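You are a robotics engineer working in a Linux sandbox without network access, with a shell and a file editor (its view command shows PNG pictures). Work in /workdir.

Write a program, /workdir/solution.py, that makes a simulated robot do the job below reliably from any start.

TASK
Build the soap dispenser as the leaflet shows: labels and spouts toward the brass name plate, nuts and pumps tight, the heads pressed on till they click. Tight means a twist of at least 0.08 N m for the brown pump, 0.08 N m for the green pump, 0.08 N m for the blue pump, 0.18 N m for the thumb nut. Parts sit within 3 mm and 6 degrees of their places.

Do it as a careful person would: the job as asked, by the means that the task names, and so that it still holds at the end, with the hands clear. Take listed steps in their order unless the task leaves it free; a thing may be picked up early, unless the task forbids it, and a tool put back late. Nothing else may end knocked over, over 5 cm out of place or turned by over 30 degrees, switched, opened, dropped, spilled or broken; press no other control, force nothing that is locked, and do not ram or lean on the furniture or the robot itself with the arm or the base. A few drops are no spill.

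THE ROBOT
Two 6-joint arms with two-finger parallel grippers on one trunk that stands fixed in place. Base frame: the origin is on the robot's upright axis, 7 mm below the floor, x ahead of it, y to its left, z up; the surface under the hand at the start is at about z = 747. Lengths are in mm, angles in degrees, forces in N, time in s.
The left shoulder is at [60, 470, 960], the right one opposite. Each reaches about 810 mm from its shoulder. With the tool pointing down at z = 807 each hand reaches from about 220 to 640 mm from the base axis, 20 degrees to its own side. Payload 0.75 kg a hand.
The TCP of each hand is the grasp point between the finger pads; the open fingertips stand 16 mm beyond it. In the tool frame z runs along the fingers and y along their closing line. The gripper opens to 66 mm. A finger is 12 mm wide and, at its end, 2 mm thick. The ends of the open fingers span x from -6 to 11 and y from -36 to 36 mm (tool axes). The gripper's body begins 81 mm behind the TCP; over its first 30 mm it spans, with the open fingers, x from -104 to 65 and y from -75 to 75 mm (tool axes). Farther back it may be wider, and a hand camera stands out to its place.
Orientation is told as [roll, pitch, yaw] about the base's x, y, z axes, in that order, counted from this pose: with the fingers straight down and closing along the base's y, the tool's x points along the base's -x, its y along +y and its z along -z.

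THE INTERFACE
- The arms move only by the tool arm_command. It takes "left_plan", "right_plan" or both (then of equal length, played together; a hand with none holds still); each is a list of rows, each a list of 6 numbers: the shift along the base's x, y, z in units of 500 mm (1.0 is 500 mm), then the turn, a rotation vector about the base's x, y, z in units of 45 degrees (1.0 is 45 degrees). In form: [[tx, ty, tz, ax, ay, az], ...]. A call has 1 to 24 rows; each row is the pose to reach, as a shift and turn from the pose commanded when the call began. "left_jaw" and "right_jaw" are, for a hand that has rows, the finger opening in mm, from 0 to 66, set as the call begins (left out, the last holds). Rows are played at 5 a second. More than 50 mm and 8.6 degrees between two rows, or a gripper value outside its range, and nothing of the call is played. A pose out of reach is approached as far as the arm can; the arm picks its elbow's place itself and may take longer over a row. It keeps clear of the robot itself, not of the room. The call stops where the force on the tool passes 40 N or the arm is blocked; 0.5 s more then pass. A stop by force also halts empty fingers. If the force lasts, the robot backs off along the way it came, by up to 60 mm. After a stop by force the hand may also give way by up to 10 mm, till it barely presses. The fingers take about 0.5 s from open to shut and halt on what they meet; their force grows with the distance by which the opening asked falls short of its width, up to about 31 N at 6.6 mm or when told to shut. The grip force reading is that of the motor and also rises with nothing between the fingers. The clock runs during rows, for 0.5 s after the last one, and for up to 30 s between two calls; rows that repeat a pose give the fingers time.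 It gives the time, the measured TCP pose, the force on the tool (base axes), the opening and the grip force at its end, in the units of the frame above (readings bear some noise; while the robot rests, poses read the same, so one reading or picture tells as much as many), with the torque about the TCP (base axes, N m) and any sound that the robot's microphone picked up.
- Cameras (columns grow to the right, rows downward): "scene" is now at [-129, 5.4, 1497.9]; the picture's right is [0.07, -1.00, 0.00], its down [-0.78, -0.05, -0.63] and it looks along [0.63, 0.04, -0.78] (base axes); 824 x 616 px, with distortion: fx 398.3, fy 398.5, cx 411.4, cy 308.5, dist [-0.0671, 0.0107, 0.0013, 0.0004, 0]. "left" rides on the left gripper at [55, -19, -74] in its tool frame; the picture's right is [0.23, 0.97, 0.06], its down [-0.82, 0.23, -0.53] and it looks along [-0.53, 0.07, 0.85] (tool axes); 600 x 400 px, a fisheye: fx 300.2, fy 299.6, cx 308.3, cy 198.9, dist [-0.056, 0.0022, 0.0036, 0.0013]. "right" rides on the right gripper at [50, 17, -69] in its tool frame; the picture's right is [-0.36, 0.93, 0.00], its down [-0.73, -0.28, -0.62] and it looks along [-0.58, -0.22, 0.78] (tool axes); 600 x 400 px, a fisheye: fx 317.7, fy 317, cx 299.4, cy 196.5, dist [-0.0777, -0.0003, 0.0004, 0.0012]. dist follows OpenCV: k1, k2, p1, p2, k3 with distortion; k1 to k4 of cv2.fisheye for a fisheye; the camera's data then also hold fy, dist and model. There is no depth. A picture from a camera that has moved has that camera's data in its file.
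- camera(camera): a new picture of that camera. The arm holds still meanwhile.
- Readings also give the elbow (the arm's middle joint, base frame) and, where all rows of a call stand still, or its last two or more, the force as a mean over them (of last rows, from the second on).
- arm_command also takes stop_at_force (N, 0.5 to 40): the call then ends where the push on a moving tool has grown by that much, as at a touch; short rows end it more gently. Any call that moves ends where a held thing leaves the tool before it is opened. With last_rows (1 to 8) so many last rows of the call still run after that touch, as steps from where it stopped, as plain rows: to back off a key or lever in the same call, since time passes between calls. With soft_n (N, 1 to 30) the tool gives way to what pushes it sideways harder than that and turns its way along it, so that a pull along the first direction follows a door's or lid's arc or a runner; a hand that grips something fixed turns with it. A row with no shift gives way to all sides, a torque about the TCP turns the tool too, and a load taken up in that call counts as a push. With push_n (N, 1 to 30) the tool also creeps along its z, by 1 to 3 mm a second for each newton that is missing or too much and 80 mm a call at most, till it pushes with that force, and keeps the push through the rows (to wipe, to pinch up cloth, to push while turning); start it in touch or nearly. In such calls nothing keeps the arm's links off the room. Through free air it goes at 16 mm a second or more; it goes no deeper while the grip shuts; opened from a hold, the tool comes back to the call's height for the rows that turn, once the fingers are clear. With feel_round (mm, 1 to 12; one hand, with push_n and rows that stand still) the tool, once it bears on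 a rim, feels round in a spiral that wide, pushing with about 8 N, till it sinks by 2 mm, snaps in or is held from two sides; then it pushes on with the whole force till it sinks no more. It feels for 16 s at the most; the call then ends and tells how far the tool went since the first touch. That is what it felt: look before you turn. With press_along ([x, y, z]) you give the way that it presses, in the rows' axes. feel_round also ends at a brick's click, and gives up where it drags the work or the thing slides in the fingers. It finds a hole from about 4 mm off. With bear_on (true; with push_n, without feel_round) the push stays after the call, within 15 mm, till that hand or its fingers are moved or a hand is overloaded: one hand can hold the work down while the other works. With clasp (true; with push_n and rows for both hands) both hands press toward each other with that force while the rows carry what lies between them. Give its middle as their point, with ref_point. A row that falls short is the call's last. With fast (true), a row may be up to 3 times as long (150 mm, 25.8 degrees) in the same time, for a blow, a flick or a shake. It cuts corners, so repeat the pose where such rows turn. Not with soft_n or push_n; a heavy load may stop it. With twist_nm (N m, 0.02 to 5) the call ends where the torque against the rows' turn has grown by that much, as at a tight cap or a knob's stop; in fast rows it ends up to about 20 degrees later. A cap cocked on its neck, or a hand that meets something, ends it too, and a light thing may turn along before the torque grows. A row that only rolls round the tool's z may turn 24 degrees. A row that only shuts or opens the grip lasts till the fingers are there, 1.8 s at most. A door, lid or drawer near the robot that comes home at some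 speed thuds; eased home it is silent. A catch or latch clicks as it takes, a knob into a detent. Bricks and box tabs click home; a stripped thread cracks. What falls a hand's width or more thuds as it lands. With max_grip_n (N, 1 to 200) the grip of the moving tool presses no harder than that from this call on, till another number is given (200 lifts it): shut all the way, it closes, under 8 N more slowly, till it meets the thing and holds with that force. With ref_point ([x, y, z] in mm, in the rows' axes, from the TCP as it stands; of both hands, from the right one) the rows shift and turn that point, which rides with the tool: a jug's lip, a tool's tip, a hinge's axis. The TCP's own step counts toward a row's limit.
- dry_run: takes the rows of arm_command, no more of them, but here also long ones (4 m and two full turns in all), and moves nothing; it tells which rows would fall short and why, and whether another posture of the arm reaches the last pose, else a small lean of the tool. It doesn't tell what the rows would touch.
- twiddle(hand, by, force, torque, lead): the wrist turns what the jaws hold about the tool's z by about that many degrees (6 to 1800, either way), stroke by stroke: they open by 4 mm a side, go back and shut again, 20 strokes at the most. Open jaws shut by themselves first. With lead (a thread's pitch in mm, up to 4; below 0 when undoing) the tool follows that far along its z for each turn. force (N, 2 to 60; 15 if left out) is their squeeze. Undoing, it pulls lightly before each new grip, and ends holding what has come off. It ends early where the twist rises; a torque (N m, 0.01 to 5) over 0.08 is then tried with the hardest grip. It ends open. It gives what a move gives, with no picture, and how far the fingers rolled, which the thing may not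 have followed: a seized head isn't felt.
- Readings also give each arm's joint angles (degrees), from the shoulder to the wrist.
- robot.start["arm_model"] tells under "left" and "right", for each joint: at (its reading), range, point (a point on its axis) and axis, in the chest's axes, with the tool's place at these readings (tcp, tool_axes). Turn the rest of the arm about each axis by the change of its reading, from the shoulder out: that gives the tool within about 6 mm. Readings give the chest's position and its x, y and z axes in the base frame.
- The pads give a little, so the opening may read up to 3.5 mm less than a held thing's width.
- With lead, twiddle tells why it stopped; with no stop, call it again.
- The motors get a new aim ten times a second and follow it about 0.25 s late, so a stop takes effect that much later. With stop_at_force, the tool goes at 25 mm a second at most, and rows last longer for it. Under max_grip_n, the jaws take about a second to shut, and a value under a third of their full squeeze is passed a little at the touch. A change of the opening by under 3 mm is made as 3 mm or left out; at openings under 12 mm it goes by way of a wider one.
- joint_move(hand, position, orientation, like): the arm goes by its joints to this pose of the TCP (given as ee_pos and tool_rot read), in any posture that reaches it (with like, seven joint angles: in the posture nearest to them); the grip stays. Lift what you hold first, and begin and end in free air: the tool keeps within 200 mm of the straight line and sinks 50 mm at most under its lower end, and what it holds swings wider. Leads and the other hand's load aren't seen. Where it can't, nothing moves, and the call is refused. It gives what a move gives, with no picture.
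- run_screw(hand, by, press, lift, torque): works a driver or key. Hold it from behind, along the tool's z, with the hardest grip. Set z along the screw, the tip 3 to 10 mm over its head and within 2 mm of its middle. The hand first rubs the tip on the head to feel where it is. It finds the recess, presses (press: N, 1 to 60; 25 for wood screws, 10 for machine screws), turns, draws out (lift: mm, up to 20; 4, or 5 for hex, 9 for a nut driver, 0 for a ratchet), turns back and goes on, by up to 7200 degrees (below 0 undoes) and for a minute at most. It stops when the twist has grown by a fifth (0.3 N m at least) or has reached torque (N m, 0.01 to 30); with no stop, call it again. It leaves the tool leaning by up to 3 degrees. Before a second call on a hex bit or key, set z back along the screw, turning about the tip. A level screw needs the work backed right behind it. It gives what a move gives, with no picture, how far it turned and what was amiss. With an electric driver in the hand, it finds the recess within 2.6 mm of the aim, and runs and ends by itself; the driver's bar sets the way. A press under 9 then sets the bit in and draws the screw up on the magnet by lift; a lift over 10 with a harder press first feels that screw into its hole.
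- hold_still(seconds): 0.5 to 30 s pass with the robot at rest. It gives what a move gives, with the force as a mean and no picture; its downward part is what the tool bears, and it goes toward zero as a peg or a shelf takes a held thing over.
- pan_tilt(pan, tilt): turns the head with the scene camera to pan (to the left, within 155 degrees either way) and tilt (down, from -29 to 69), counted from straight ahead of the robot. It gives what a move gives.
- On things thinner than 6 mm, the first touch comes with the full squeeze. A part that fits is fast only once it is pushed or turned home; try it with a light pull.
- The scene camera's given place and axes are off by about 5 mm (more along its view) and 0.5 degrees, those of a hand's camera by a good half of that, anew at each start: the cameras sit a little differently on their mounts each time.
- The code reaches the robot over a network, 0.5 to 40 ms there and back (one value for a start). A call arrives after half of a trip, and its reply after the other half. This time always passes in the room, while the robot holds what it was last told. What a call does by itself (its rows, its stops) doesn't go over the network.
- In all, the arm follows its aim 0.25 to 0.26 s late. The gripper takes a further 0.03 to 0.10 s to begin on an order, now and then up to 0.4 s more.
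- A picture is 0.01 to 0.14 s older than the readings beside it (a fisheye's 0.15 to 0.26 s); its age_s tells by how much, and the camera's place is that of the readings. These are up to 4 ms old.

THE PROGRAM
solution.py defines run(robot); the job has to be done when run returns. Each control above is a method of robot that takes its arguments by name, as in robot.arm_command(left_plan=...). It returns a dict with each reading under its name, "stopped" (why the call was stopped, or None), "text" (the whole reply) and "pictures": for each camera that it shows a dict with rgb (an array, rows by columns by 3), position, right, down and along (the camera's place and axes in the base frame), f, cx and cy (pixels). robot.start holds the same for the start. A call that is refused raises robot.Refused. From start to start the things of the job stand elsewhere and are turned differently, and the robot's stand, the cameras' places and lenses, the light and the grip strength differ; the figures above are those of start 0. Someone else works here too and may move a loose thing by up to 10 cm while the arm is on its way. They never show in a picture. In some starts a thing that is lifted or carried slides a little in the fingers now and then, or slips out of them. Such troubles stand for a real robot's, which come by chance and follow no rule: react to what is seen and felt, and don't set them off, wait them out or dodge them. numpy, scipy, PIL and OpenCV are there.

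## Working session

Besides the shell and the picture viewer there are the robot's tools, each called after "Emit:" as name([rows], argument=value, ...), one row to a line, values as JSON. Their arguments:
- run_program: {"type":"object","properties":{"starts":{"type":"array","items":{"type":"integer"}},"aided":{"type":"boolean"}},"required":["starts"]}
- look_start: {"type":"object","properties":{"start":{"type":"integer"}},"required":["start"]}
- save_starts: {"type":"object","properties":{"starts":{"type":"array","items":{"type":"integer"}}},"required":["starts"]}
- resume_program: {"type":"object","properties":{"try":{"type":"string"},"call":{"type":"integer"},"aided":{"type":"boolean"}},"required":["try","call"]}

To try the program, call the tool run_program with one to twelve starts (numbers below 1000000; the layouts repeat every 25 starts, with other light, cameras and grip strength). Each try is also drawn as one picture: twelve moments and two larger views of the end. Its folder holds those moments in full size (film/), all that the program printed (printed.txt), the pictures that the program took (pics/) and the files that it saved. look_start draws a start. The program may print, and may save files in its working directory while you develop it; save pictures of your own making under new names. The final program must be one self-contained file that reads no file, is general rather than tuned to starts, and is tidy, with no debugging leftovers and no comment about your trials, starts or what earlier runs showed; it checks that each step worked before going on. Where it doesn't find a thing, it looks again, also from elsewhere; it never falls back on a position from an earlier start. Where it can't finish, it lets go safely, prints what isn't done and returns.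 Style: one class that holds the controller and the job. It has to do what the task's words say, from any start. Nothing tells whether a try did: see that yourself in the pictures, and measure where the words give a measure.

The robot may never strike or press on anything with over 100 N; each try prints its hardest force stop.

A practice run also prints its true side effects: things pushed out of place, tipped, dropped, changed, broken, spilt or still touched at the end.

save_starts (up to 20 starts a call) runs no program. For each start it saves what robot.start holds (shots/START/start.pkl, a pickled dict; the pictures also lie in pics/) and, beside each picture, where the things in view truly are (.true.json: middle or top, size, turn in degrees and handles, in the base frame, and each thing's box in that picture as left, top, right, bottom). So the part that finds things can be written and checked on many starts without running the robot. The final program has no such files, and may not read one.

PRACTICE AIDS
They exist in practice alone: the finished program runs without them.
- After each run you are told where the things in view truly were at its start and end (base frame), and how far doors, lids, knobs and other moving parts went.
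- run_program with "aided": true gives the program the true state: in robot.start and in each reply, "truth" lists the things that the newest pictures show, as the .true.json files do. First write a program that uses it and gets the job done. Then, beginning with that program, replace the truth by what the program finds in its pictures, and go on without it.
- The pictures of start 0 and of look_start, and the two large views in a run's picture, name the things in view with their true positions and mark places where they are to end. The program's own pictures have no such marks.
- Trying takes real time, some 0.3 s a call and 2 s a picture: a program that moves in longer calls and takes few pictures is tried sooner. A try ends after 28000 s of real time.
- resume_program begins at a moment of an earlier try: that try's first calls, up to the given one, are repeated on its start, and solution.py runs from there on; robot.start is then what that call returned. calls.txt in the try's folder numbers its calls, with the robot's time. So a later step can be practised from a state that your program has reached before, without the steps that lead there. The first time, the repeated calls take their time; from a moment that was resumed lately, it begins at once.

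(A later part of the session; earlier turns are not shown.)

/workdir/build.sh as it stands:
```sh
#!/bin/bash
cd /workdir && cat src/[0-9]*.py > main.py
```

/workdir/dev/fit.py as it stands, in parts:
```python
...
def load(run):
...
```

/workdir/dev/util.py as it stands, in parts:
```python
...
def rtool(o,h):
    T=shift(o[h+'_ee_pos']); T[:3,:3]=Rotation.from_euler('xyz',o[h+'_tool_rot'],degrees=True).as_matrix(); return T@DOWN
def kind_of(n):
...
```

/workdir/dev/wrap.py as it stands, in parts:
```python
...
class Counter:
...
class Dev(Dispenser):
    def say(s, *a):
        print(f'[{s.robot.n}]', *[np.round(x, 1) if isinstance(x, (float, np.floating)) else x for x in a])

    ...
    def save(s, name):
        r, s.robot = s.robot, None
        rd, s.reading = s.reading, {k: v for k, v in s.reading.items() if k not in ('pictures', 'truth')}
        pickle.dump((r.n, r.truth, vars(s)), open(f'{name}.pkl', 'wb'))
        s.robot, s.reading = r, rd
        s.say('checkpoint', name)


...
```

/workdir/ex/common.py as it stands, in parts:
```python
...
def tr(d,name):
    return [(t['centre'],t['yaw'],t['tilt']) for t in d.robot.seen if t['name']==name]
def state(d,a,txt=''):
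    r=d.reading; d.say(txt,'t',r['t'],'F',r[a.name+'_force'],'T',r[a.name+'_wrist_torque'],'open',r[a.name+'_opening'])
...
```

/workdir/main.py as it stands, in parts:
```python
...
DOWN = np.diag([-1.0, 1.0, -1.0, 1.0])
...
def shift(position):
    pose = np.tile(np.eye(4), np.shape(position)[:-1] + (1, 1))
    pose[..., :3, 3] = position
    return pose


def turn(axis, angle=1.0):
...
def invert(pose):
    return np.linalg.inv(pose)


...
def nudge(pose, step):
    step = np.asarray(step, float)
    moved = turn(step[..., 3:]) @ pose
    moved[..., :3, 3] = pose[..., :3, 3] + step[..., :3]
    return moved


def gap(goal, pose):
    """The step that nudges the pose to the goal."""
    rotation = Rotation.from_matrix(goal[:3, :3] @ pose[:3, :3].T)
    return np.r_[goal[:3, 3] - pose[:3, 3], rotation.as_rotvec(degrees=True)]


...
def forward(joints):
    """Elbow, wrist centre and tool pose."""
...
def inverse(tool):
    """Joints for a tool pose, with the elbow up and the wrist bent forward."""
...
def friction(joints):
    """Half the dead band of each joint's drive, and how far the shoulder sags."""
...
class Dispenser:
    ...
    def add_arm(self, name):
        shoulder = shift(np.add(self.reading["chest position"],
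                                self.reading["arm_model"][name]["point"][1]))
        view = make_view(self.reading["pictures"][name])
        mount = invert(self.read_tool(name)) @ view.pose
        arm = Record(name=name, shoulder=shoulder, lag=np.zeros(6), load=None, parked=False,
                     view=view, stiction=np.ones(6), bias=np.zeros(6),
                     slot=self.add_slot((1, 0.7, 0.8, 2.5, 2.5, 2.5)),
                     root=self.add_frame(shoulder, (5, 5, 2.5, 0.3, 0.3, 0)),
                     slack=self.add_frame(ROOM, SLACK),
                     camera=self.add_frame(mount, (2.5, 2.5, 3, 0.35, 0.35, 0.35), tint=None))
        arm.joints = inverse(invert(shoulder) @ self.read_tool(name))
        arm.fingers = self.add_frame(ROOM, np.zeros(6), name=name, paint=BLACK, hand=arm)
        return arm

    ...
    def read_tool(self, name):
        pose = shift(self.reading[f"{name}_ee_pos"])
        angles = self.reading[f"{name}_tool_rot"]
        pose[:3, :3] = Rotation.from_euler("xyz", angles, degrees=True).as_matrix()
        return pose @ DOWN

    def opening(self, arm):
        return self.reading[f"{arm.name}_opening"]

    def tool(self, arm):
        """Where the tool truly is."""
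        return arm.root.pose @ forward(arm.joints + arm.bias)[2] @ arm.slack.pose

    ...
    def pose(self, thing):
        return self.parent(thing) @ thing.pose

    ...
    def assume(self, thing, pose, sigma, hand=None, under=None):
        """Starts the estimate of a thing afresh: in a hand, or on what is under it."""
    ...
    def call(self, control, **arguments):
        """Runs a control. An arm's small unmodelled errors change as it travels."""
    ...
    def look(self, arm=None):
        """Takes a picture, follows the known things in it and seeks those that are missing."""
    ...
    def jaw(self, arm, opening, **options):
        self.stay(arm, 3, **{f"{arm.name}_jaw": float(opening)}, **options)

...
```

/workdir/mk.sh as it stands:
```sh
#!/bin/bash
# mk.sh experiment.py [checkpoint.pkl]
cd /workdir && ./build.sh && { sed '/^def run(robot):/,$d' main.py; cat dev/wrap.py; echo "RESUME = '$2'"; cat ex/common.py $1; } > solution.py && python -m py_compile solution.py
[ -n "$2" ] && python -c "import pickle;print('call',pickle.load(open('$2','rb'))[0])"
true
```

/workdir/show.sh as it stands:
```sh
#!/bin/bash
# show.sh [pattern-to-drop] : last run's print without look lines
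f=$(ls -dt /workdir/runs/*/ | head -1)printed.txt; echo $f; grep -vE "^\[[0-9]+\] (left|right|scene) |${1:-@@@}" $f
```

View /workdir/v/a.png

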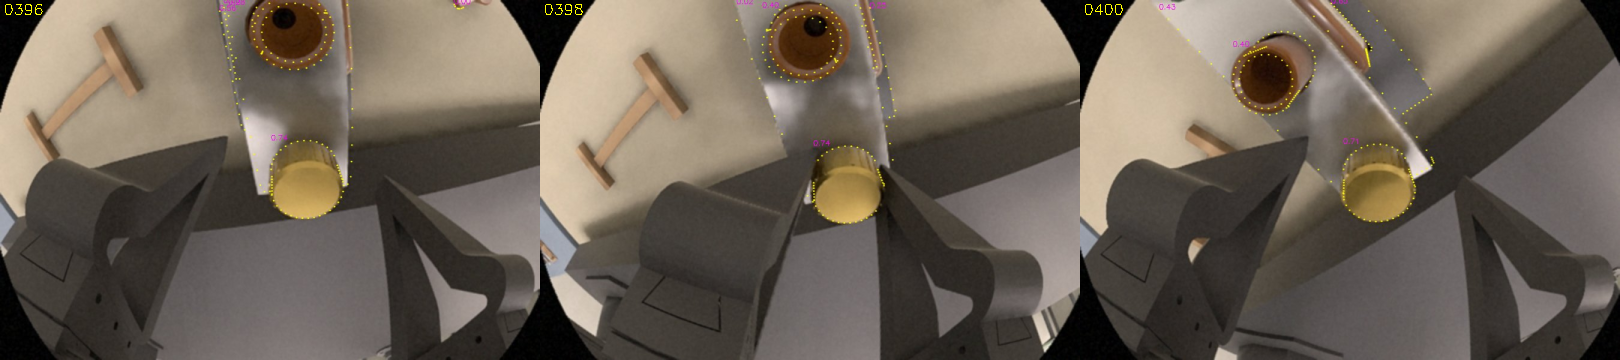

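```bash
cd /workdir && cat >> ex/common.py <<'EOF'
def roll(d,a,by,sink=0,jaw=None,**opt):
    axis=forward(a.joints+a.lag+friction(a.joints)[1])[2][:3,2]
    n=int(abs(by)/23)+1
    sh=np.r_[np.linspace(0,1,n+1)[1:],1]
    if jaw is not None: opt[a.name+'_jaw']=jaw
    o=d.call('arm_command',**{a.name+'_plan':np.outer(sh,np.r_[axis*sink/500,axis*by/45]).tolist()},**opt)
    if o['stopped']: a.lag=-friction(a.joints)[1]
    return o['stopped']
def twist(d,a):
    return float(np.dot(d.reading[a.name+'_wrist_torque'],d.read_tool(a.name)[:3,2]))
EOF
cat > ex/e6.py <<'EOF'
def experiment(d):
    a=d.arms[0]; t=a.load; seat=shift((-116,0,113.5)); target=lambda:d.base.pose@seat
    d.say(a.joints,gap(d.pose(t),target()),d.tool(a)[:3,2]); state(d,a)
    z0=d.tool(a)[2,3]
    for k in range(9):
        st=roll(d,a,160-a.joints[5],0.5,twist_nm=0.2)
        d.say('fwd',a.joints,d.tool(a)[:3,3],round(twist(d,a),3)); state(d,a)
        d.jaw(a,36)
        if k==0:
            a.load=None; d.assume(t,target()@shift(Z*4),(1,1,4,1,1,1),under=d.base); t.seat=seat
        d.look(a); d.say(gap(d.pose(t),target()),tr(d,'thumb nut')[:1],tr(d,'dispenser base'))
        roll(d,a,-160-a.joints[5])
        d.say('back',a.joints,d.tool(a)[:3,3],round(twist(d,a),3))
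        d.jaw(a,0)
        d.say('shut',a.joints,d.tool(a)[:3,3],round(twist(d,a),3),d.opening(a))
    d.save('nut_tight')
EOF
./mk.sh ex/e6.py /workdir/runs/018_start0/nut_on.pkl
```

```text
call 394
```

Emit:
resume_program(try="018_start0", call=394, aided=true)

```text
start 0: the program ran to its end; ended at 592 s after 45 calls; force stops 1, the hardest at 40 N; side effects: none; picture: runs/020_start0/film.png
truly, at the start (base frame, mm): dispenser base middle [348.0, 108.0, 808.0], turned -5.0 degrees; brown bottle middle [417.0, 459.0, 808.0], turned 147.0 degrees; green bottle middle [421.0, 290.0, 808.0], turned -147.0 degrees; blue bottle middle [572.0, 447.0, 808.0], turned -36.0 degrees; lock bar middle [282.0, 335.0, 764.0], turned 100.0 degrees; brown pump middle [465.0, -198.0, 763.0], turned -68.0 degrees; brown pump head middle [305.0, -47.0, 757.0], turned -154.0 degrees; green pump middle [419.0, -451.0, 763.0], turned -59.0 degrees; green pump head middle [502.0, -112.0, 757.0], turned 89.0 degrees; blue pump middle [446.0, 5.0, 763.0], turned -32.0 degrees; blue pump head middle [374.0, -153.0, 757.0], turned -75.0 degrees; thumb nut middle [256.0, -210.0, 755.0], turned -4.0 degrees; thumb nut middle [597.0, -96.0, 755.0], turned -38.0 degrees; pump stand middle [560.0, -246.0, 802.0], turned -70.0 degrees; bar rest middle [284.0, 331.0, 754.0], turned -79.0 degrees; leaflet middle [654.0, 155.0, 879.0], turned -82.0 degrees
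truly, at the end (base frame, mm): dispenser base middle [317.0, 149.0, 808.0], turned 2.0 degrees; brown bottle middle [255.0, 146.0, 820.0], turned 2.0 degrees; green bottle middle [318.0, 150.0, 820.0], turned 2.0 degrees; blue bottle middle [379.0, 152.0, 820.0], turned 2.0 degrees; lock bar middle [316.0, 148.0, 857.0], turned -178.0 degrees; brown pump middle [465.0, -198.0, 763.0], turned -68.0 degrees; brown pump head middle [305.0, -47.0, 757.0], turned -154.0 degrees; green pump middle [419.0, -451.0, 763.0], turned -59.0 degrees; green pump head middle [502.0, -112.0, 757.0], turned 89.0 degrees; blue pump middle [446.0, 5.0, 763.0], turned -32.0 degrees; blue pump head middle [374.0, -153.0, 757.0], turned -75.0 degrees; thumb nut middle [201.0, 145.0, 873.0], turned 55.0 degrees; thumb nut middle [597.0, -96.0, 755.0], turned -38.0 degrees; bar rest middle [284.0, 331.0, 754.0], turned -79.0 degrees; leaflet middle [654.0, 155.0, 879.0], turned -82.0 degrees
9.55] [226.45 115.44 879.85] -0.1
[415]  t 544.5 F [-2.7, -3.3, 5.9] T [0.26, 0.17, 0.07] open 0.0
[417] left bar:10 rB:33
[417] [ 0.95 -0.6   6.53 -0.99 -3.32  1.15] [([228.0, 146.0, 875.0], -139.0, 4)] [([342.0, 122.0, 810.0], -10.0, 4)]
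[418] back [ -58.27   33.49   85.37  -12.06   74.59 -157.84] [231.52 117.07 875.97] 0.2
[419] shut [ -57.95   33.53   85.19  -11.69   74.82 -158.72] [234.54 118.58 876.37] 0.0 0.0
[420] fwd [-58.63  33.4   84.94 -12.07  75.33 159.26] [229.24 115.74 878.87] 0.0
[420]  t 555.3 F [1.6, -9.1, 6.6] T [0.3, 0.02, -0.09] open 0.0
[422] left rB:37
[422] [ 0.95 -0.6   6.53 -1.   -3.32  1.15] [([228.0, 149.0, 875.0], 176.0, 4)] [([341.0, 123.0, 810.0], -10.0, 4)]
[423] back [ -58.23   33.3    85.68  -12.1    73.93 -157.83] [232.1  116.56 875.59] 0.2
[424] shut [ -58.21   33.33   85.73  -11.73   74.19 -159.34] [232.52 118.35 875.2 ] 0.0 0.0
[425] fwd [-58.6   33.25  85.19 -11.95  75.04 159.11] [229.64 116.33 878.58] -0.0
[425]  t 566.0 F [-2.3, -1.1, 5.2] T [-0.14, -0.17, 0.06] open 0.0
[427] left rB:30
[427] [ 0.92 -0.61  6.55 -0.99 -3.34  1.16] [([226.0, 140.0, 873.0], -179.0, 0)] [([340.0, 118.0, 808.0], -11.0, 0)]
[428] back [ -58.56   33.21   85.78  -11.29   74.52 -159.53] [230.84 119.22 875.82] 0.1
[429] shut [ -58.36   33.25   85.71  -11.1    74.75 -160.25] [232.35 120.53 875.91] 0.0 0.0
[430] fwd [-58.46  33.9   85.37 -10.48  74.8  159.12] [233.84 120.7  872.53] 0.0
[430]  t 576.1 F [0.7, -1.8, 0.2] T [-0.04, -0.06, 0.0] open 0.0
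[432] left rB:10 1N:22
[432] [ 0.92 -0.6   6.55 -0.99 -3.34  1.16] [([202.0, 144.0, 873.0], 129.0, 0)] [([318.0, 150.0, 808.0], 3.0, 0)]
[433] back [ -58.29   33.76   85.22  -11.38   74.54 -158.82] [233.52 117.74 874.29] 0.2
[434] shut [ -58.2    33.69   85.32  -11.03   74.71 -159.3 ] [234.44 119.64 874.3 ] -0.0 0.0
[435] fwd [-58.38  33.94  85.31 -10.47  74.95 159.28] [234.24 121.11 872.62] 0.0
[435]  t 586.1 F [3.0, -4.5, 0.7] T [0.1, 0.05, -0.03] open 0.0
[437] left rB:12 1N:17
[437] [ 0.92 -0.6   6.55 -1.   -3.34  1.16] [([202.0, 144.0, 873.0], 95.0, 0)] [([318.0, 150.0, 808.0], 3.0, 0)]
[438] arm_command stopped: stopped in row 13 (left hand): the force on the tool passed its limit at 40 N (the readings are from after the stop); the commanded pose is now the measured one
[438] back [-58.2   33.63  85.14 -11.6   74.87 -83.39] [233.23 117.96 875.86] -0.1
[439] shut [-58.22  33.65  85.1  -11.55  74.92 -82.74] [233.23 117.96 875.87] -0.0 0.0
[439] checkpoint nut_tight
calls 439 real 142 sim 592.1
```

```bash
cd /workdir && ./show.sh | cut -c1-220
```

```text
/workdir/runs/020_start0/printed.txt
[394] [-59.9  25.5  94.9  -8.2  59.9  17.1] [  0.5  -1.1   6.8  -0.2   0.2 149.4] [-0.1 -0.1 -1. ]
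[394]  t 501.6 F [-0.7, 1.3, 12.5] T [0.24, -0.07, -0.04] open 25.7
[395] fwd [-59.2  28.3  91.7  -9.1  65.1 160. ] [236.3 118.9 879.2] -0.1
[395]  t 503.7 F [-3.7, 5.5, 5.0] T [0.08, -0.33, 0.08] open 25.3
[397] [ 0.33  0.34  6.77  0.48 -0.15 -0.62] [([233.0, 119.0, 874.0], 142.0, 0)] [([349.0, 109.0, 808.0], -5.0, 0)]
[398] back [ -58.85   29.77   89.95  -11.53   66.48 -157.6 ] [233.76 112.3  878.1 ] -0.0
[399] shut [ -58.41   29.79   89.97  -11.3    66.44 -157.76] [237.07 114.12 877.7 ] 0.0 25.3
[400] arm_command stopped: stopped in row 9 (left hand): the torque grew by the amount asked; the commanded pose is now the measured one
[400] fwd [-58.07  32.31  86.9  -10.95  73.34   9.7 ] [234.22 122.7  876.51] 0.1
[400]  t 512.9 F [-0.2, -0.6, 0.8] T [0.01, -0.28, -0.12] open 24.8
[402] [ 0.02  0.34  6.66 -0.33 -0.26 -0.31] [([232.0, 119.0, 873.0], -16.0, 0)] [([348.0, 109.0, 808.0], -5.0, 0)]
[403] back [ -58.37   33.08   85.16  -10.67   75.72 -160.2 ] [233.37 121.19 879.73] 0.0
[404] shut [ -58.06   33.15   85.18  -10.66   75.72 -160.29] [235.17 122.31 879.21] 0.0 26.2
[405] fwd [-58.55  33.66  84.96 -10.25  76.34 158.25] [232.5  122.81 876.93] -0.2
[405]  t 523.3 F [-3.8, 4.9, 1.7] T [0.19, -0.4, 0.11] open 24.5
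[407]   jump first nut [23.72 -1.53  4.02  0.04 -0.62 -2.15 -0.97]
[407]   jump base [35.09 -2.41  1.1   0.24 -0.22  0.37 -1.83]
[407] [ 0.95 -0.61  6.52 -0.99 -3.31  1.16] [([230.0, 124.0, 873.0], 100.0, 0)] [([345.0, 111.0, 808.0], -6.0, 0)]
[408] back [ -58.72   34.06   83.76  -11.87   75.83 -157.92] [231.34 112.21 879.16] 0.2
[409] shut [ -58.2    33.99   84.08  -11.38   75.94 -159.22] [234.76 116.55 878.26] -0.0 0.0
[410] fwd [-58.96  33.42  84.5  -11.98  76.22 159.57] [227.07 115.32 881.06] -0.0
[410]  t 533.8 F [-2.6, -1.7, 5.8] T [0.03, -0.14, 0.01] open 0.0
[412] [ 0.94 -0.6   6.53 -0.99 -3.32  1.16] [([228.0, 144.0, 875.0], -125.0, 3)] [([342.0, 121.0, 809.0], -9.0, 3)]
[413] back [ -58.22   33.65   84.96  -11.91   75.06 -157.75] [232.43 116.97 876.76] 0.2
[414] shut [ -58.2    33.63   84.88  -11.8    75.11 -159.  ] [233.04 116.96 877.17] -0.0 0.0
[415] fwd [-58.9   33.45  84.75 -12.25  75.95 159.55] [226.45 115.44 879.85] -0.1
[415]  t 544.5 F [-2.7, -3.3, 5.9] T [0.26, 0.17, 0.07] open 0.0
[417] [ 0.95 -0.6   6.53 -0.99 -3.32  1.15] [([228.0, 146.0, 875.0], -139.0, 4)] [([342.0, 122.0, 810.0], -10.0, 4)]
[418] back [ -58.27   33.49   85.37  -12.06   74.59 -157.84] [231.52 117.07 875.97] 0.2
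[419] shut [ -57.95   33.53   85.19  -11.69   74.82 -158.72] [234.54 118.58 876.37] 0.0 0.0
[420] fwd [-58.63  33.4   84.94 -12.07  75.33 159.26] [229.24 115.74 878.87] 0.0
[420]  t 555.3 F [1.6, -9.1, 6.6] T [0.3, 0.02, -0.09] open 0.0
[422] [ 0.95 -0.6   6.53 -1.   -3.32  1.15] [([228.0, 149.0, 875.0], 176.0, 4)] [([341.0, 123.0, 810.0], -10.0, 4)]
[423] back [ -58.23   33.3    85.68  -12.1    73.93 -157.83] [232.1  116.56 875.59] 0.2
[424] shut [ -58.21   33.33   85.73  -11.73   74.19 -159.34] [232.52 118.35 875.2 ] 0.0 0.0
[425] fwd [-58.6   33.25  85.19 -11.95  75.04 159.11] [229.64 116.33 878.58] -0.0
[425]  t 566.0 F [-2.3, -1.1, 5.2] T [-0.14, -0.17, 0.06] open 0.0
[427] [ 0.92 -0.61  6.55 -0.99 -3.34  1.16] [([226.0, 140.0, 873.0], -179.0, 0)] [([340.0, 118.0, 808.0], -11.0, 0)]
[428] back [ -58.56   33.21   85.78  -11.29   74.52 -159.53] [230.84 119.22 875.82] 0.1
[429] shut [ -58.36   33.25   85.71  -11.1    74.75 -160.25] [232.35 120.53 875.91] 0.0 0.0
[430] fwd [-58.46  33.9   85.37 -10.48  74.8  159.12] [233.84 120.7  872.53] 0.0
[430]  t 576.1 F [0.7, -1.8, 0.2] T [-0.04, -0.06, 0.0] open 0.0
[432] [ 0.92 -0.6   6.55 -0.99 -3.34  1.16] [([202.0, 144.0, 873.0], 129.0, 0)] [([318.0, 150.0, 808.0], 3.0, 0)]
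[433] back [ -58.29   33.76   85.22  -11.38   74.54 -158.82] [233.52 117.74 874.29] 0.2
[434] shut [ -58.2    33.69   85.32  -11.03   74.71 -159.3 ] [234.44 119.64 874.3 ] -0.0 0.0
[435] fwd [-58.38  33.94  85.31 -10.47  74.95 159.28] [234.24 121.11 872.62] 0.0
[435]  t 586.1 F [3.0, -4.5, 0.7] T [0.1, 0.05, -0.03] open 0.0
[437] [ 0.92 -0.6   6.55 -1.   -3.34  1.16] [([202.0, 144.0, 873.0], 95.0, 0)] [([318.0, 150.0, 808.0], 3.0, 0)]
[438] arm_command stopped: stopped in row 13 (left hand): the force on the tool passed its limit at 40 N (the readings are from after the stop); the commanded pose is now the measured one
[438] back [-58.2   33.63  85.14 -11.6   74.87 -83.39] [233.23 117.96 875.86] -0.1
[439] shut [-58.22  33.65  85.1  -11.55  74.92 -82.74] [233.23 117.96 875.87] -0.0 0.0
[439] checkpoint nut_tight
calls 439 real 142 sim 592.1
```

```bash
cd /workdir && cat dev/t11.py && cat > dev/t15.py <<'EOF'
from util import *
log=[]
for r in ['012_start0','014_start0','017_start0','018_start0','020_start0']:
    L=pickle.load(open(f'/workdir/runs/{r}/log.pkl','rb')); print(r,L[0][0],L[-1][0])
    log=[l for l in log if l[0]<L[0][0]]+L
S=pickle.load(open('/workdir/shots/0/start.pkl','rb'))
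h='left'; sh=shift(np.add(S['chest position'],S['arm_model'][h]['point'][1]))
cmd=shift(S[h+'_ee_pos'])@DOWN; last=0
for n,name,k,o in log:
    if n!=last+1: print('gap',last,n)
    last=n
    if name=='arm_command' and h+'_plan' in k:
        row=np.array(k[h+'_plan'][-1])*np.repeat([500,45],3); cmd=nudge(cmd,row)
        T=rtool(o,h)
        if o['stopped']: cmd=T
        q=inverse(invert(sh)@T); c=inverse(invert(sh)@cmd)
        if n>370 or n<30 or n%10==0: print(n,q.round(1),(c-q).round(2),gap(cmd,T).round(1),'STOP' if o['stopped'] else '')
EOF
cd dev && python t15.py | head -90
```

```text
from util import *
L=pickle.load(open(f'../runs/{sys.argv[1]}/log.pkl','rb')); a,b=int(sys.argv[2]),int(sys.argv[3])
S=shift([60,470,959.8]); C=None; q0=None
for n,name,k,o in L:
    if 'left_ee_pos' not in o or n<a-1 or n>b: continue
    T=invert(S)@rtool(o,'left'); q=inverse(T)
    if C is None: C=T.copy(); qc=q; q0=q; continue
    if 'left_plan' in k:
        r=np.array(k['left_plan'][-1])*np.repeat([500,45],3); C=nudge(C,r); q1=inverse(C)
        print(n,len(k['left_plan']),'dcmd',q1-qc,'dq',q-q0,'lag',q1-q); qc=q1; q0=q
print(friction(q))
012_start0 1 44
014_start0 45 129
017_start0 74 290
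018_start0 291 394
020_start0 395 439
2 [ 14.9 -18.2 105.1  -1.   92.6  15.1] [ 0.53 -0.66  0.88 -0.18 -0.87  0.21] [-1.3  1.  -2.2 -0.  -0.7  0.3] 
5 [ -5.  -11.8 111.6  20.4  75.7  51.6] [-0.22  0.34  1.08  0.64 -1.47 -0.34] [ 1.3  0.4 -6.3  0.5 -0.1 -0.5] 
6 [-25.4  -5.4 118.7  40.8  59.3  84.4] [-0.29  0.9   0.78  1.2  -1.44 -1.39] [ 2.3 -1.7 -6.7  0.3 -0.3 -0.5] 
8 [-33.5   6.6 101.4  11.   77.1  13.1] [-0.17  0.36 -0.22 -0.18 -0.78 -0.75] [ 2.4 -3.5 -1.2 -0.6 -0.5  0.5] 
10 [-41.5  28.6  66.5  -9.6  84.2 -43.7] [ 0.06  0.28 -0.12 -0.59 -1.13  0.2 ] [ 2.5 -4.2 -1.2 -1.1 -0.4  0.1] 
11 [-47.5  47.8  36.7 -25.3  90.8 -87.5] [-0.08 -0.74  0.8  -0.59 -1.19  0.07] [-1.1 -2.6  3.8 -1.2 -0.2  0.3] 
13 [ -71.9   -9.4  108.5    6.7   81.1 -117.1] [-0.42 -0.86  1.18  0.33 -1.49 -0.69] [-0.9  0.3 -2.3 -1.1 -0.7  0. ] 
15 [-40.   15.5  96.6 -44.4  49.4 -51.3] [ 0.44  0.35 -0.03 -1.61 -0.82  1.95] [ 4.8 -1.7  0.7 -1.2 -0.7  0.1] 
17 [-27.4 -16.5 131.7 -71.4  35.6 -84.7] [-0.38 -0.23  0.98 -3.08 -1.29  2.65] [ 0.2 -0.5 -0.5 -0.9 -0.7  0.7] 
19 [ -6.4 -18.1 118.  -32.7  65.1 -35.6] [ 0.05 -0.73  0.25 -0.34 -0.79  0.62] [ 0.9 -0.1  2.9 -0.2 -1.4  0. ] 
20 [ 15.3 -18.3 105.4  -1.3  92.8  14.9] [ 0.15 -0.5   0.23  0.22 -0.83  0.34] [ 0.8  1.6  0.6  0.5 -1.  -0.2] 
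40 [ 17.9   2.  121.6 -14.8  55.   55.1] [ 0.1   1.22  0.49 -0.15 -1.67  0.3 ] [ 1.1  1.3 -7.8  0.1  0.1  0.2] 
50 [   1.2   44.    73.5  -10.4   54.4 -139.9] [ 0.2  -0.96  0.74 -0.44 -1.3   0.27] [ 2.2  1.1  5.5 -0.2 -1.5  0.4] 
60 [   1.1   44.9   73.8  -10.3   53.1 -139.9] [-0.1  -1.41 -0.08  0.13 -1.3  -0.19] [ 7.7  0.1 13.7  0.2 -2.7  0.2] 
70 [-49.2  40.3  73.4   8.1  58.8 128.9] [-0.12 -1.53 -0.41  0.55 -0.88 -0.63] [ 5.1 -5.4 16.3 -2.  -2.2  0.2] 
80 [-49.2  41.   73.4   7.9  58.2 128.4] [-0.35  0.1  -0.19  0.48 -1.07 -0.79] [ 1.6 -4.9  0.8 -0.8 -1.   0.1] 
90 [-49.3  40.4  72.3   7.8  60.  128.5] [-0.37 -1.28  0.08  0.32 -0.94 -0.49] [ 1.1 -5.2 11.5 -1.6 -1.6 -0.1] 
110 [-49.2  40.6  73.8   8.2  57.8 128.1] [-0.21  0.36 -0.08  0.06 -1.09 -0.3 ] [ 1.  -4.1 -2.1 -0.7 -0.5 -0.1] 
120 [-49.3  40.8  73.6   7.9  57.2 128.3] [-0.43  0.37 -0.28  0.6  -0.85 -0.65] [ 0.9 -4.7 -1.2 -0.4 -0.8 -0.2] 
130 [-49.6  40.8  73.6   8.6  57.3 127.8] [-0.01  0.9   0.93  0.17 -1.6  -0.64] [ -0.8   0.9 -11.9   0.1   0.1   0.3] 
150 [-49.7  39.7  73.9   8.5  58.2 127.7] [ 0.11 -2.    0.34  0.4  -1.28 -0.74] [ 4.6 -2.8 16.6 -2.2 -2.1  0.5] 
170 [-49.3  39.9  75.2   8.7  56.4 127.8] [-0.19  0.33 -0.05  0.32 -1.04 -0.45] [ 1.5 -3.3 -2.  -0.5 -0.6 -0. ] 
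180 [-49.4  40.2  74.7   8.5  56.7 127.6] [ 0.1   0.14 -0.58  0.6  -0.89 -0.23] [ 5.8 -3.2  2.6 -0.7 -1.2 -0. ] 
200 [-49.6  40.6  74.    9.   56.9 127.3] [-0.35  0.07 -0.23  0.49 -1.05 -0.43] [ 1.7 -5.2  1.4 -0.8 -1.  -0.3] 
220 [-25.6  26.2  88.9  -1.5  65.  118.4] [-0.09 -1.1  -0.33  0.13 -0.65 -0.38] [ 4.4 -2.4  9.5 -0.8 -1.9  0.2] 
260 [-4.7 32.7 96.2  5.1 62.1 22.4] [-0.01  0.51 -0.34  0.13 -1.04 -0.56] [ 4.7 -0.2 -2.7  0.1 -0.9  0.4] 
270 [-62.   27.5  95.3  11.5  51.9 113.1] [ 0.01  0.91  0.49  0.06 -1.37 -0.81] [-0.2 -0.3 -8.5 -0.1  0.1  0.5] 
300 [-30.7  23.5 129.3  -0.9  27.3  46.4] [-0.52  1.49 -0.74  0.01 -1.28 -0.47] [ 3.6 -4.8 -5.  -0.3 -0.5 -0.1] 
310 [-50.8  37.1  73.6  -0.9  70.5 -48.9] [-0.35  0.38  0.2   0.09 -0.99 -0.05] [-0.7 -3.1 -4.  -0.3 -0.3 -0.3] 
320 [-51.1  39.1  76.5  -0.6  65.2 -49.3] [ 0.14  0.24  0.27 -0.19 -1.26 -0.14] [ 1.9 -1.6 -3.2 -0.7 -0.3  0.4] 
360 [-65.   64.7  51.8  -6.5  78.4 -19.6] [ 0.26  0.78 -0.87  0.34 -1.04 -0.59] [ 5.6 -3.8 -4.4 -0.8 -0.9  0.8] 
371 [-33.5  27.6 101.8  -2.3  50.5  -0.9] [-0.53 -0.71  0.38  0.21 -1.44 -0.2 ] [ 1.6 -4.4  3.1 -0.8 -1.6 -0.4] 
373 [-34.6  34.4 105.   -0.9  40.9  -1.8] [-0.43  0.96 -0.21 -0.23 -0.96 -0.24] [-0.3 -3.8 -5.4 -0.2 -0.1  0. ] 
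374 [-34.6  34.4 105.   -1.1  40.9  -1.8] [-0.02  0.97 -0.76 -0.36 -0.88 -0.49] [ 4.2 -4.  -3.7 -0.6 -0.4  0.8] 
375 [-34.5  34.5 104.7  -1.2  40.8  -2.2] [-0.06  0.87 -1.03 -0.41 -0.75 -0.24] [ 5.6 -5.4 -2.1 -0.7 -0.6  0.5] 
377 [-34.3  37.7 104.2  -1.6  38.2  -1.4] [-0.25  1.04 -0.9  -0.19 -0.85 -0.34] [ 4.1 -5.2 -3.8 -0.5 -0.5  0.3] 
378 [-34.3  37.7 104.1  -1.6  38.4  -1.2] [-0.27  0.96 -0.78 -0.19 -1.   -0.46] [ 3.9 -5.2 -3.7 -0.5 -0.6  0.4] 
379 [-34.4  36.1 103.9  -1.5  39.4  -1.5] [-0.16 -0.59 -0.81 -0.26 -0.66 -0.19] [ 7.5 -7.1  6.9 -1.3 -1.6  0.2] 
380 [-34.4  28.  101.9  -1.7  50.   -1.3] [ 0.08 -0.65 -0.87 -0.14 -0.66 -0.19] [ 8.  -5.2  8.  -1.3 -1.7  0.4] 
381 [-61.9  23.1  89.5  -2.3  68.2  15.2] [-0.31  0.42 -0.55 -0.3  -1.05 -0.01] [ 0.3 -7.1 -0.2 -1.2 -0.3 -0.1] 
383 [-60.1  24.3  92.8  -7.2  62.9  17.5] [-0.    0.48  0.3  -0.57 -0.91  0.29] [-0.9 -1.7 -4.5 -0.4  0.3  0.1] 
384 [-60.3  24.2  93.3  -7.3  63.1  18. ] [-0.22 -1.12  0.5  -0.23 -0.84  0.16] [-1.3 -1.9  5.4 -1.4 -0.6 -0.2] 
385 [-60.2  23.   93.4  -7.3  63.4  18. ] [ 0.17 -1.11  0.54 -0.11 -1.12 -0.02] [ 1.8 -1.   5.1 -1.5 -0.8  0.4] 
387 [-59.9  24.   94.3  -8.1  62.3  18. ] [ 0.19  0.58  0.36 -0.24 -1.33 -0.11] [ 1.8 -1.3 -5.6 -0.4 -0.1  0.6] 
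389 [-60.   24.8  94.5  -7.7  61.2  17.1] [-0.24  0.63 -0.03 -0.15 -0.95 -0.15] [-0.3 -3.2 -4.1 -0.3 -0.1  0.1] 
391 [-59.8  25.1  94.5  -8.1  60.7  17.2] [ 0.14  0.7  -0.12 -0.17 -1.03 -0.15] [ 2.3 -2.7 -4.2 -0.4 -0.1  0.5] 
393 [-59.9  25.5  94.9  -8.2  59.9  17.1] [ 0.14  1.01  0.33 -0.03 -1.46 -0.21] [ 2.  -0.9 -8.4 -0.  -0.1  0.5] 
395 [-59.2  28.3  91.7  -9.1  65.1 160. ] [ 0.08  0.73 -0.12 -0.04 -1.08  0.63] [ 2.4 -2.7 -4.8 -0.5 -0.3 -0.4] 
396 [-59.1  28.7  91.6  -9.   65.2 160.7] [-0.04  0.36 -0.03 -0.09 -1.22 -0.07] [ 1.8 -3.5 -2.7 -0.7 -0.5  0.2] 
398 [ -58.8   29.8   90.   -11.5   66.5 -157.6] [ 0.67 -0.15  0.99  0.43 -1.34 -0.75] [ 4.9  4.  -3.9  0.  -0.7  1.4] 
399 [ -58.4   29.8   90.   -11.3   66.4 -157.8] [ 0.23 -0.17  0.97  0.2  -1.3  -0.59] [ 1.6  2.2 -3.5 -0.1 -0.5  0.9] 
400 [-58.1  32.3  86.9 -10.9  73.3   9.7] [0. 0. 0. 0. 0. 0.] [0. 0. 0. 0. 0. 0.] STOP
401 [-58.2  32.2  86.9 -11.2  73.4   9.4] [ 0.15  0.1  -0.    0.28 -0.07  0.27] [ 1.7  0.9 -0.9  0.1 -0.2 -0.2] 
403 [ -58.4   33.1   85.2  -10.7   75.7 -160.2] [ 0.53 -0.74  1.77 -0.73 -2.36  0.82] [ 0.9  1.5 -3.3 -1.5 -0.2  0.5] 
404 [ -58.1   33.1   85.2  -10.7   75.7 -160.3] [ 0.22 -0.8   1.75 -0.74 -2.36  0.92] [-0.9  0.4 -2.8 -1.6 -0.3  0.1] 
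405 [-58.5  33.7  85.  -10.3  76.3 158.2] [ 0.18 -1.36  1.99 -0.11 -3.14  1.88] [ 1.7 -0.1 -1.  -2.5 -1.2 -1.1] 
406 [-58.7  33.7  84.9 -10.3  76.3 159.2] [ 0.31 -1.41  2.09 -0.02 -3.11  0.94] [ 2.4  1.  -1.1 -2.2 -1.4 -0.1] 
408 [ -58.7   34.1   83.8  -11.9   75.8 -157.9] [ 1.11 -1.34  2.82 -0.   -1.9  -0.01] [ 2.8 10.5 -3.3 -0.2 -0.4  1.5] 
409 [ -58.2   34.    84.1  -11.4   75.9 -159.2] [ 0.59 -1.27  2.51 -0.49 -2.01  1.3 ] [-0.6  6.2 -2.4 -1.1 -0.1 -0.1] 
410 [-59.   33.4  84.5 -12.   76.2 159.6] [ 1.   -0.77  2.16  0.79 -2.51  1.21] [ 6.9  7.4 -5.7 -0.8 -1.2 -0.1] 
411 [-60.3  33.1  84.1 -12.8  76.4 159.5] [ 2.34 -0.42  2.52  1.58 -2.67  1.28] [ 16.4  14.4 -10.1   0.   -1.6   0.9] 
413 [ -58.2   33.6   85.   -11.9   75.1 -157.7] [ 0.69 -1.26  2.2  -0.19 -1.92 -0.27] [ 1.5  5.8 -1.4 -0.7 -0.5  1.4] 
414 [ -58.2   33.6   84.9  -11.8   75.1 -159. ] [ 0.66 -1.24  2.28 -0.3  -1.96  0.98] [ 0.9  5.8 -1.8 -1.1 -0.3  0.2] 
415 [-58.9  33.5  84.7 -12.3  76.  159.6] [ 0.98 -1.04  2.36  0.91 -2.84  0.84] [ 7.4  7.3 -4.9 -0.9 -1.6  0.2] 
416 [-60.2  32.8  84.7 -12.7  75.9 158.9] [ 2.25 -0.38  2.4   1.34 -2.76  1.47] [15.7 12.9 -9.7 -0.2 -1.5  0.7] 
418 [ -58.3   33.5   85.4  -12.1   74.6 -157.8] [ 0.81 -1.24  2.09 -0.25 -1.86  0.07] [ 2.3  5.7 -1.  -0.8 -0.5  1.2] 
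419 [ -57.9   33.5   85.2  -11.7   74.8 -158.7] [ 0.49 -1.27  2.27 -0.63 -2.08  0.95] [-0.7  4.2 -1.4 -1.3 -0.2  0.3] 
420 [-58.6  33.4  84.9 -12.1  75.3 159.3] [ 0.71 -1.2   2.57  0.66 -2.79  0.98] [ 4.4  7.1 -4.4 -1.  -1.4 -0. ] 
421 [-59.4  32.8  84.9 -12.4  75.3 159.3] [ 1.51 -0.63  2.65  1.02 -2.76  0.98] [ 9.6 11.3 -8.8 -0.2 -1.3  0.6] 
423 [ -58.2   33.3   85.7  -12.1   73.9 -157.8] [ 0.71 -1.24  2.13 -0.15 -1.71 -0.53] [ 1.5  6.3 -1.1 -0.5 -0.5  1.6] 
424 [ -58.2   33.3   85.7  -11.7   74.2 -159.3] [ 0.69 -1.27  2.09 -0.52 -1.97  0.98] [ 1.1  4.5 -0.7 -1.3 -0.3  0.4] 
425 [-58.6  33.3  85.2 -11.9  75.  159.1] [ 0.6  -1.21  2.62  0.64 -2.95  1.13] [ 3.9  6.5 -4.6 -1.1 -1.4 -0.3] 
426 [-58.   33.1  85.1 -11.5  74.6 159.9] [-0.01 -1.07  2.71  0.18 -2.48  0.34] [-2.4  5.7 -5.3 -0.5 -0.7  0. ] 
428 [ -58.6   33.2   85.8  -11.3   74.5 -159.5] [ 0.86 -1.14  2.07 -0.62 -2.42  0.35] [ 2.7  3.6 -1.8 -1.5 -0.5  1.3] 
429 [ -58.4   33.2   85.7  -11.1   74.7 -160.3] [ 0.65 -1.18  2.14 -0.81 -2.64  1.07] [ 1.2  2.3 -1.9 -1.9 -0.4  0.5] 
430 [-58.5  33.9  85.4 -10.5  74.8 159.1] [ 0.1  -1.89  2.48 -0.13 -2.88  0.94] [-0.4  2.2  1.  -2.1 -1.2 -0.3] 
431 [-59.4  33.5  85.2 -11.1  74.5 159.4] [ 1.02 -1.46  2.62  0.45 -2.59  0.67] [ 5.5  8.1 -2.5 -1.  -1.2  0.6] 
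433 [ -58.3   33.8   85.2  -11.4   74.5 -158.8] [ 0.46 -1.6   2.58 -0.3  -2.38  0.33] [-0.1  5.2 -0.8 -1.3 -0.7  0.7] 
434 [ -58.2   33.7   85.3  -11.    74.7 -159.3] [ 0.37 -1.53  2.47 -0.66 -2.54  0.81] [-1.   3.3 -0.8 -1.7 -0.5  0.4] 
435 [-58.4  33.9  85.3 -10.5  74.9 159.3] [-0.05 -1.76  2.4  -0.01 -2.83  0.59] [-1.   1.8  0.5 -1.9 -1.3 -0.2] 
436 [-59.3  33.6  85.1 -11.1  74.7 159.5] [ 0.88 -1.42  2.59  0.64 -2.59  0.42] [ 5.1  7.9 -2.7 -0.9 -1.4  0.6] 
438 [-58.2  33.6  85.1 -11.6  74.9 -83.4] [0. 0. 0. 0. 0. 0.] [0. 0. 0. 0. 0. 0.] STOP
439 [-58.2  33.7  85.1 -11.5  74.9 -82.7] [ 0.03 -0.02  0.04 -0.06 -0.05 -0.65] [ 0.   0.   0.   0.1 -0.   0.7] 
```

```bash
cd /workdir/dev && cat > t16.py <<'EOF'
from util import *
from scipy.optimize import least_squares
log=[]
for r in ['012_start0','014_start0','017_start0','018_start0','020_start0']:
    L=pickle.load(open(f'/workdir/runs/{r}/log.pkl','rb'))
    log=[l for l in log if l[0]<L[0][0]]+L
S=pickle.load(open('/workdir/shots/0/start.pkl','rb'))
for h in ['left','right']:
    sh=shift(np.add(S['chest position'],S['arm_model'][h]['point'][1]))
    cmd=rtool(S,h); q0=inverse(invert(sh)@cmd); D=[]; sg=np.zeros(6); seg=0
    for n,name,k,o in log:
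        if name=='arm_command' and h+'_plan' in k:
            row=np.array(k[h+'_plan'][-1])*np.repeat([500,45],3); cmd=nudge(cmd,row)
            T=rtool(o,h); q=inverse(invert(sh)@T)
            if o['stopped']: print('stop',n); break
            dq=q-q0; q0=q
            good=abs(dq)>.6
            if n<395: D.append((n,invert(sh)@cmd,q,np.sign(dq)*good))
    C=np.array([d[1] for d in D]); Q=np.array([d[2] for d in D]); G=np.array([d[3] for d in D])
    el,wr,tl=forward(Q); out=turn(Z,Q[:,0])[:,:3,0]
    l1=np.sum((7.35*el+7.75*wr+3.5*tl[:,:3,3])*out,1)/1000
    l2=np.sum((7.75*(wr-el)+3.5*(tl[:,:3,3]-el))*out,1)/1000
    l3=np.sum((3.5*(tl[:,:3,3]-wr))*out,1)/1000
    def res(p,full=False):
        c=inverse(shift(p[:3])@C@turn(p[3:6]))
        band=p[6:12]*np.ones((len(Q),1)); band[:,1]+=p[12]*l1
        sag=np.zeros_like(Q); sag[:,1]=p[13]*l1; sag[:,2]=p[14]*l2; sag[:,4]=p[15]*l3
        r=(c-Q-G*band-sag)
        return r if full else r[G!=0]
    s=least_squares(res,np.zeros(16)+1e-3,loss='soft_l1',f_scale=.2); p=s.x
    print(h,len(D),'off',p[:6],'band',p[6:12],p[12],'sag',p[13:]); r=res(p,True)
    print(' rms',[round(float(np.sqrt(np.mean(r[G[:,j]!=0,j]**2))),2) for j in range(6)],(G!=0).sum(0))
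    print(' start rot',S[h+'_tool_rot'])
EOF
python t16.py
```

```text
stop 400
left 242 off [ 0.61  0.44  6.76  0.31 -1.    0.  ] band [0.11 0.26 0.45 0.15 0.19 0.17] 0.08663067930862947 sag [-0.14 -0.2  -0.06]
 rms [0.25, 0.36, 0.33, 0.17, 0.3, 0.28] [ 46 110 108  56 131  68]
 start rot [0.4, 0.8, -0.1]
right 30 off [-32.06  46.82   1.28  15.79   6.88 -55.69] band [ 13.25   9.23  -6.45  -5.58   0.37 -13.71] -1.7492241891781406 sag [ -0.83   4.59 105.33]
 rms [18.08, 15.2, 21.82, 11.99, 13.87, 42.38] [21 23 23 25 26 25]
 start rot [-0.7, 0.8, 0.3]
```

```bash
cd /workdir/dev && sed -e "s/^h='left'/h='right'/" -e 's/if n>370 or n<30 or n%10==0: //' t15.py > t15b.py && python t15b.py | head -50
```

```text
012_start0 1 44
014_start0 45 129
017_start0 74 290
018_start0 291 394
020_start0 395 439
3 [-16.4 -17.6 102.8   2.3  94.7 -16.2] [ 0.13 -0.74  1.92 -0.28 -1.63  0.4 ] [-1.8  0.  -7.4 -0.4 -0.3 -0.3] 
21 [19.7  9.7 77.6 12.1 93.3 -5.1] [-0.04 -0.03  0.54 -0.08 -1.56 -0.05] [ 3.6  0.8 -2.7  0.3 -1.  -0.3] 
22 [49.1 31.3 59.7 17.6 90.1  4.3] [-0.22 -0.75  1.38  0.09 -1.84 -0.38] [ 1.8 -0.2 -1.2  1.  -0.8 -0.4] 
24 [ 36.3  45.   44.1   9.5  96.3 -77.9] [ 0.05 -1.07  1.8  -0.48 -2.08  0.02] [ 1.2 -0.5 -0.4  0.4 -1.3 -0.3] 
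26 [  70.    43.7   53.7  -31.7   88.9 -123.9] [ 0.01 -2.38  2.61 -0.36 -2.21  1.23] [-0.  -2.6  7.3  2.1 -1.1  0.2] 
28 [ 55.8  41.3  52.3  -6.7  95.2 -31.5] [ 0.13 -2.15  2.29 -0.38 -2.2   1.11] [-0.6 -1.5  5.9  1.5 -1.6 -0.7] 
29 [45.6 36.1 56.1 10.  94.5 54.2] [-0.14 -1.99  1.91  0.25 -1.54 -0.03] [-2.  -2.3  6.1  1.3 -0.9 -0.4] 
31 [ 49.9  26.   81.6 -17.1  74.3 -10.4] [ 0.3  -1.46  1.46 -0.76 -1.83  1.  ] [-0.3  0.1  3.8  1.2 -1.7  0.1] 
32 [ 55.4  16.3 104.6 -41.7  56.2 -72.2] [ 0.06 -1.    1.64 -1.4  -1.91  1.94] [-0.6 -0.9  0.1  1.4 -1.2  0.3] 
34 [  35.1   49.9   27.6  -17.1  110.5 -112.6] [-0.11 -2.25  4.26  0.36 -3.07  0.82] [-1.1 -1.8 -1.9  0.7 -0.9  0.1] 
36 [  61.4   62.4   19.8  -30.7  114.2 -120.5] [ 0.   -3.02  6.39  0.37 -4.2   2.77] [ 0.7 -2.3 -4.   1.  -1.3 -0.2] 
38 [  59.    68.9    4.4  -32.2  124.  -124.1] [-37.77 -46.68  56.44  19.38 -18.03  57.79] [  35.  -289.9   96.9   19.4  -19.5  -79.2] 
39 [ 54.5  14.9  93.5   1.3  94.1 -25.7] [-70.34 -33.6   10.12   0.26  -0.33  10.61] [  36.1 -287.   100.3    6.7  -24.7  -79.8] 
327 [ 74.6  73.3  15.2  -2.8 124.6 -67.9] [-26.46 -45.34  86.5    9.88 -57.87  81.39] [  60.  -211.6  -40.5   -4.1  -31.7 -104. ] 
329 [49.6 37.6 99.9  5.3 62.  14.4] [-31.24 -10.05  34.3  -51.55 -46.51 121.33] [  62.3 -211.2  -41.4   -2.9  -37.  -102.9] 
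330 [ 48.2  37.1 101.2   6.8  58.8  12.4] [-32.12  -8.63  32.87 -50.55 -47.   119.95] [  61.3 -210.1  -42.5   -2.3  -31.4 -104.4] 
332 [ 46.5  39.7 102.2  10.6  54.6  20.3] [-28.65  -3.62  29.18 -67.15 -41.23 139.57] [  59.2 -213.3  -50.3  -10.8  -31.2 -104.3] 
333 [ 46.5  39.6 102.5  10.9  54.1  20.3] [-28.59  -3.55  28.84 -67.46 -40.76 139.57] [  59.9 -213.1  -49.5  -11.   -30.9 -104. ] 
334 [ 46.3  38.5 102.6  10.6  55.7  20.4] [-28.45  -6.49  29.35 -58.27 -41.26 130.11] [  63.2 -208.3  -40.6   -9.8  -31.5 -104.1] 
335 [ 46.5  30.1 100.8   9.6  65.8  22.3] [-28.5  -12.92  31.16 -33.06 -39.58 102.37] [  63.  -207.4  -39.5   -9.   -31.1 -104. ] 
336 [ 62.3  52.   63.5  16.3  66.3 103.4] [ -12.28   -8.39   27.27  -23.31   -2.77 -257.19] [  60.2 -208.6  -43.4  -35.1  -15.7 -101.6] 
338 [59.6 56.  70.3 28.9 54.4 86.7] [ -13.07   -5.24   24.08  -28.81   -5.42 -252.54] [  59.4 -214.   -56.3  -42.7   -2.7  -99.6] 
339 [59.9 55.9 70.3 28.2 53.7 86. ] [ -13.25   -8.17   25.04  -28.32   -5.37 -252.37] [  63.7 -210.1  -39.8  -39.    -1.7 -100.8] 
340 [59.6 55.7 70.6 28.3 53.7 85.9] [ -13.28   -9.04   24.75  -27.91   -4.67 -252.57] [  63.6 -207.5  -32.9  -38.7   -1.2 -100.9] 
341 [59.7 55.3 70.7 28.  53.6 86.3] [ -12.97   -9.6    24.79  -27.24   -4.34 -253.05] [  62.1 -204.3  -30.   -37.8   -0.4 -100.8] 
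342 [59.4 55.9 70.6 29.4 53.  85. ] [ -12.72   -5.36   24.06  -28.9    -5.58 -251.48] [  57.1 -211.9  -56.6  -41.3   -0.6 -100.4] 
343 [59.2 55.8 70.6 29.8 52.2 85.1] [ -12.53   -5.33   24.09  -29.36   -4.83 -251.5 ] [  54.2 -214.1  -57.3  -41.5    0.5  -99.8] 
344 [59.4 48.7 69.5 26.7 61.6 88.7] [ -12.8   -12.18   25.89  -25.82   -2.65 -256.57] [  62.4 -204.8  -27.6  -39.4   -1.2 -100.6] 
346 [21.1 15.4 84.4 14.9 80.8 35. ] [-24.79  -4.36  13.6  -18.45 -23.98  87.15] [  57.2 -218.1  -41.7   -4.1   -4.2 -108.5] 
347 [-15.3 -17.4 104.4   1.2  92.9 -15.7] [-37.26  17.08  -1.15  13.25 -38.22  63.41] [  53.7 -216.3  -48.8   13.9  -25.1 -104.8] 
```

```bash
cd /workdir/dev && python - <<'EOF'
from util import *
L=pickle.load(open('/workdir/runs/012_start0/log.pkl','rb'))
for n,name,k,o in L:
    if n in(36,38):
        print(n,[l for l in o['text'].split('\n') if not l.startswith(('left','chest','head'))]); print(np.array(k['right_plan'])[[0,1,2,-1]]*np.repeat([500,45],3), len(k['right_plan']), list(o.keys()))
import collections
c=collections.Counter()
for f in glob.glob('/workdir/runs/*/log.pkl'):
    try: L=pickle.load(open(f,'rb'))
    except Exception as e: continue
    for l in L:
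        o=l[-1] if isinstance(l,tuple) else l
        if isinstance(o,dict):
            for x in o.get('text','').split('\n'):
                if not x.startswith(('left_','right_','chest','head','t:')):
                    import re; c[re.sub(r'[-\d.]+','#',x)[:200]]+=1
for k,v in c.most_common(30): print(v,k)
EOF
```

```text
36 ['t: 87.4', 'right_ee_pos: [384.8, -67.9, 976.3]', 'right_tool_rot: [28.4, 18.7, 178.0]', 'right_force: [-4.1, -8.2, -2.5]', 'right_wrist_torque: [-0.05, 0.13, -0.05]', 'right_opening: 66.0', 'right_grasp_force: 0.1', 'right_joint angles: [61.4, 51.2, 0.0, 30.9, -30.7, 114.3, -120.6]', 'right_elbow: [190.0, -231.9, 1101.9]', "right joints allow a turn about the tool's z of: [290.0, -50.0]"]
[[ -11.45   31.6   -12.96   -4.65    3.9     3.8 ]
 [ -27.69   59.69  -22.89   -7.06    3.08    8.67]
 [ -45.92   86.79  -32.56   -9.44    2.1    13.63]
 [-111.88  160.97  -58.37  -16.14   -1.87   28.96]] 8 ['stopped', 'text', 't', 'left_ee_pos', 'left_tool_rot', 'left_force', 'left_wrist_torque', 'left_opening', 'left_grasp_force', 'left_joint angles', 'left_elbow', 'right_ee_pos', 'right_tool_rot', 'right_force', 'right_wrist_torque', 'right_opening', 'right_grasp_force', 'right_joint angles', 'right_elbow', "right joints allow a turn about the tool's z of", 'chest position', 'chest axes', 'head pan, tilt', 'truth']
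38 ['t: 89.0', 'right_ee_pos: [396.1, -81.4, 990.2]', 'right_tool_rot: [29.1, 17.6, 173.5]', 'right_force: [-3.4, -6.7, -0.2]', 'right_wrist_torque: [0.22, -0.04, 0.13]', 'right_opening: 66.0', 'right_grasp_force: 0.0', 'right_joint angles: [59.0, 57.7, 0.0, 15.6, -32.3, 124.0, -124.2]', 'right_elbow: [207.0, -225.2, 1070.0]', 'right hand out of reach, approached as far as the arm can: row 1 (row 1: joint 5 at its end (1 is at the shoulder); short by 7.0 mm and 2.0 degrees)', "right joints allow a turn about the tool's z of: [300.0, -50.0]"]
[[  12.86  -16.15   17.38   -0.99    2.25   -6.54]
 [  24.95  -34.95   27.07    0.92    1.18  -11.73]
 [  35.59  -54.5    36.45    2.78    0.08  -16.97]
 [  45.61 -301.05  114.82   20.74  -15.65  -83.28]] 16 ['stopped', 'text', 't', 'left_ee_pos', 'left_tool_rot', 'left_force', 'left_wrist_torque', 'left_opening', 'left_grasp_force', 'left_joint angles', 'left_elbow', 'right_ee_pos', 'right_tool_rot', 'right_force', 'right_wrist_torque', 'right_opening', 'right_grasp_force', 'right_joint angles', 'right_elbow', 'right hand out of reach, approached as far as the arm can', "right joints allow a turn about the tool's z of", 'chest position', 'chest axes', 'head pan, tilt', 'truth']
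913 left joints allow a turn about the tool's z of: [#, #]
296 right joints allow a turn about the tool's z of: [#, #]
180 taken
18 stops so far: #, the hardest at # N
5 left hand out of reach, approached as far as the arm can: row # (row #: joint # at its end (# is at the shoulder); short by # mm and # degrees)
5 the left tool went since the first touch: [#, #, #]
4 right hand out of reach, approached as far as the arm can: row # (row #: the arm is stretched; short by # mm and # degrees)
3 left hand out of reach, approached as far as the arm can: row # (row #: the arm would meet the robot's body; short by # mm and # degrees)
3 right hand out of reach, approached as far as the arm can: row # (row #: joint # at its end (# is at the shoulder); short by # mm and # degrees)
3 fingers rolled: #
3 strokes: #
3 stopped in row # (left hand): the force on the tool passed its limit at # N (the readings are from after the stop); the commanded pose is now the measured one
1 right hand out of reach, approached as far as the arm can: row # (row #: the arm would meet the robot's body; short by # mm and # degrees)
1 stopped: the arm has no room for the strokes
1 stopped in row # (left hand): it sank and bears again, or is held from two sides; the commanded pose is now the measured one
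1 stopped in row # (left hand): the torque grew by the amount asked; the commanded pose is now the measured one
```

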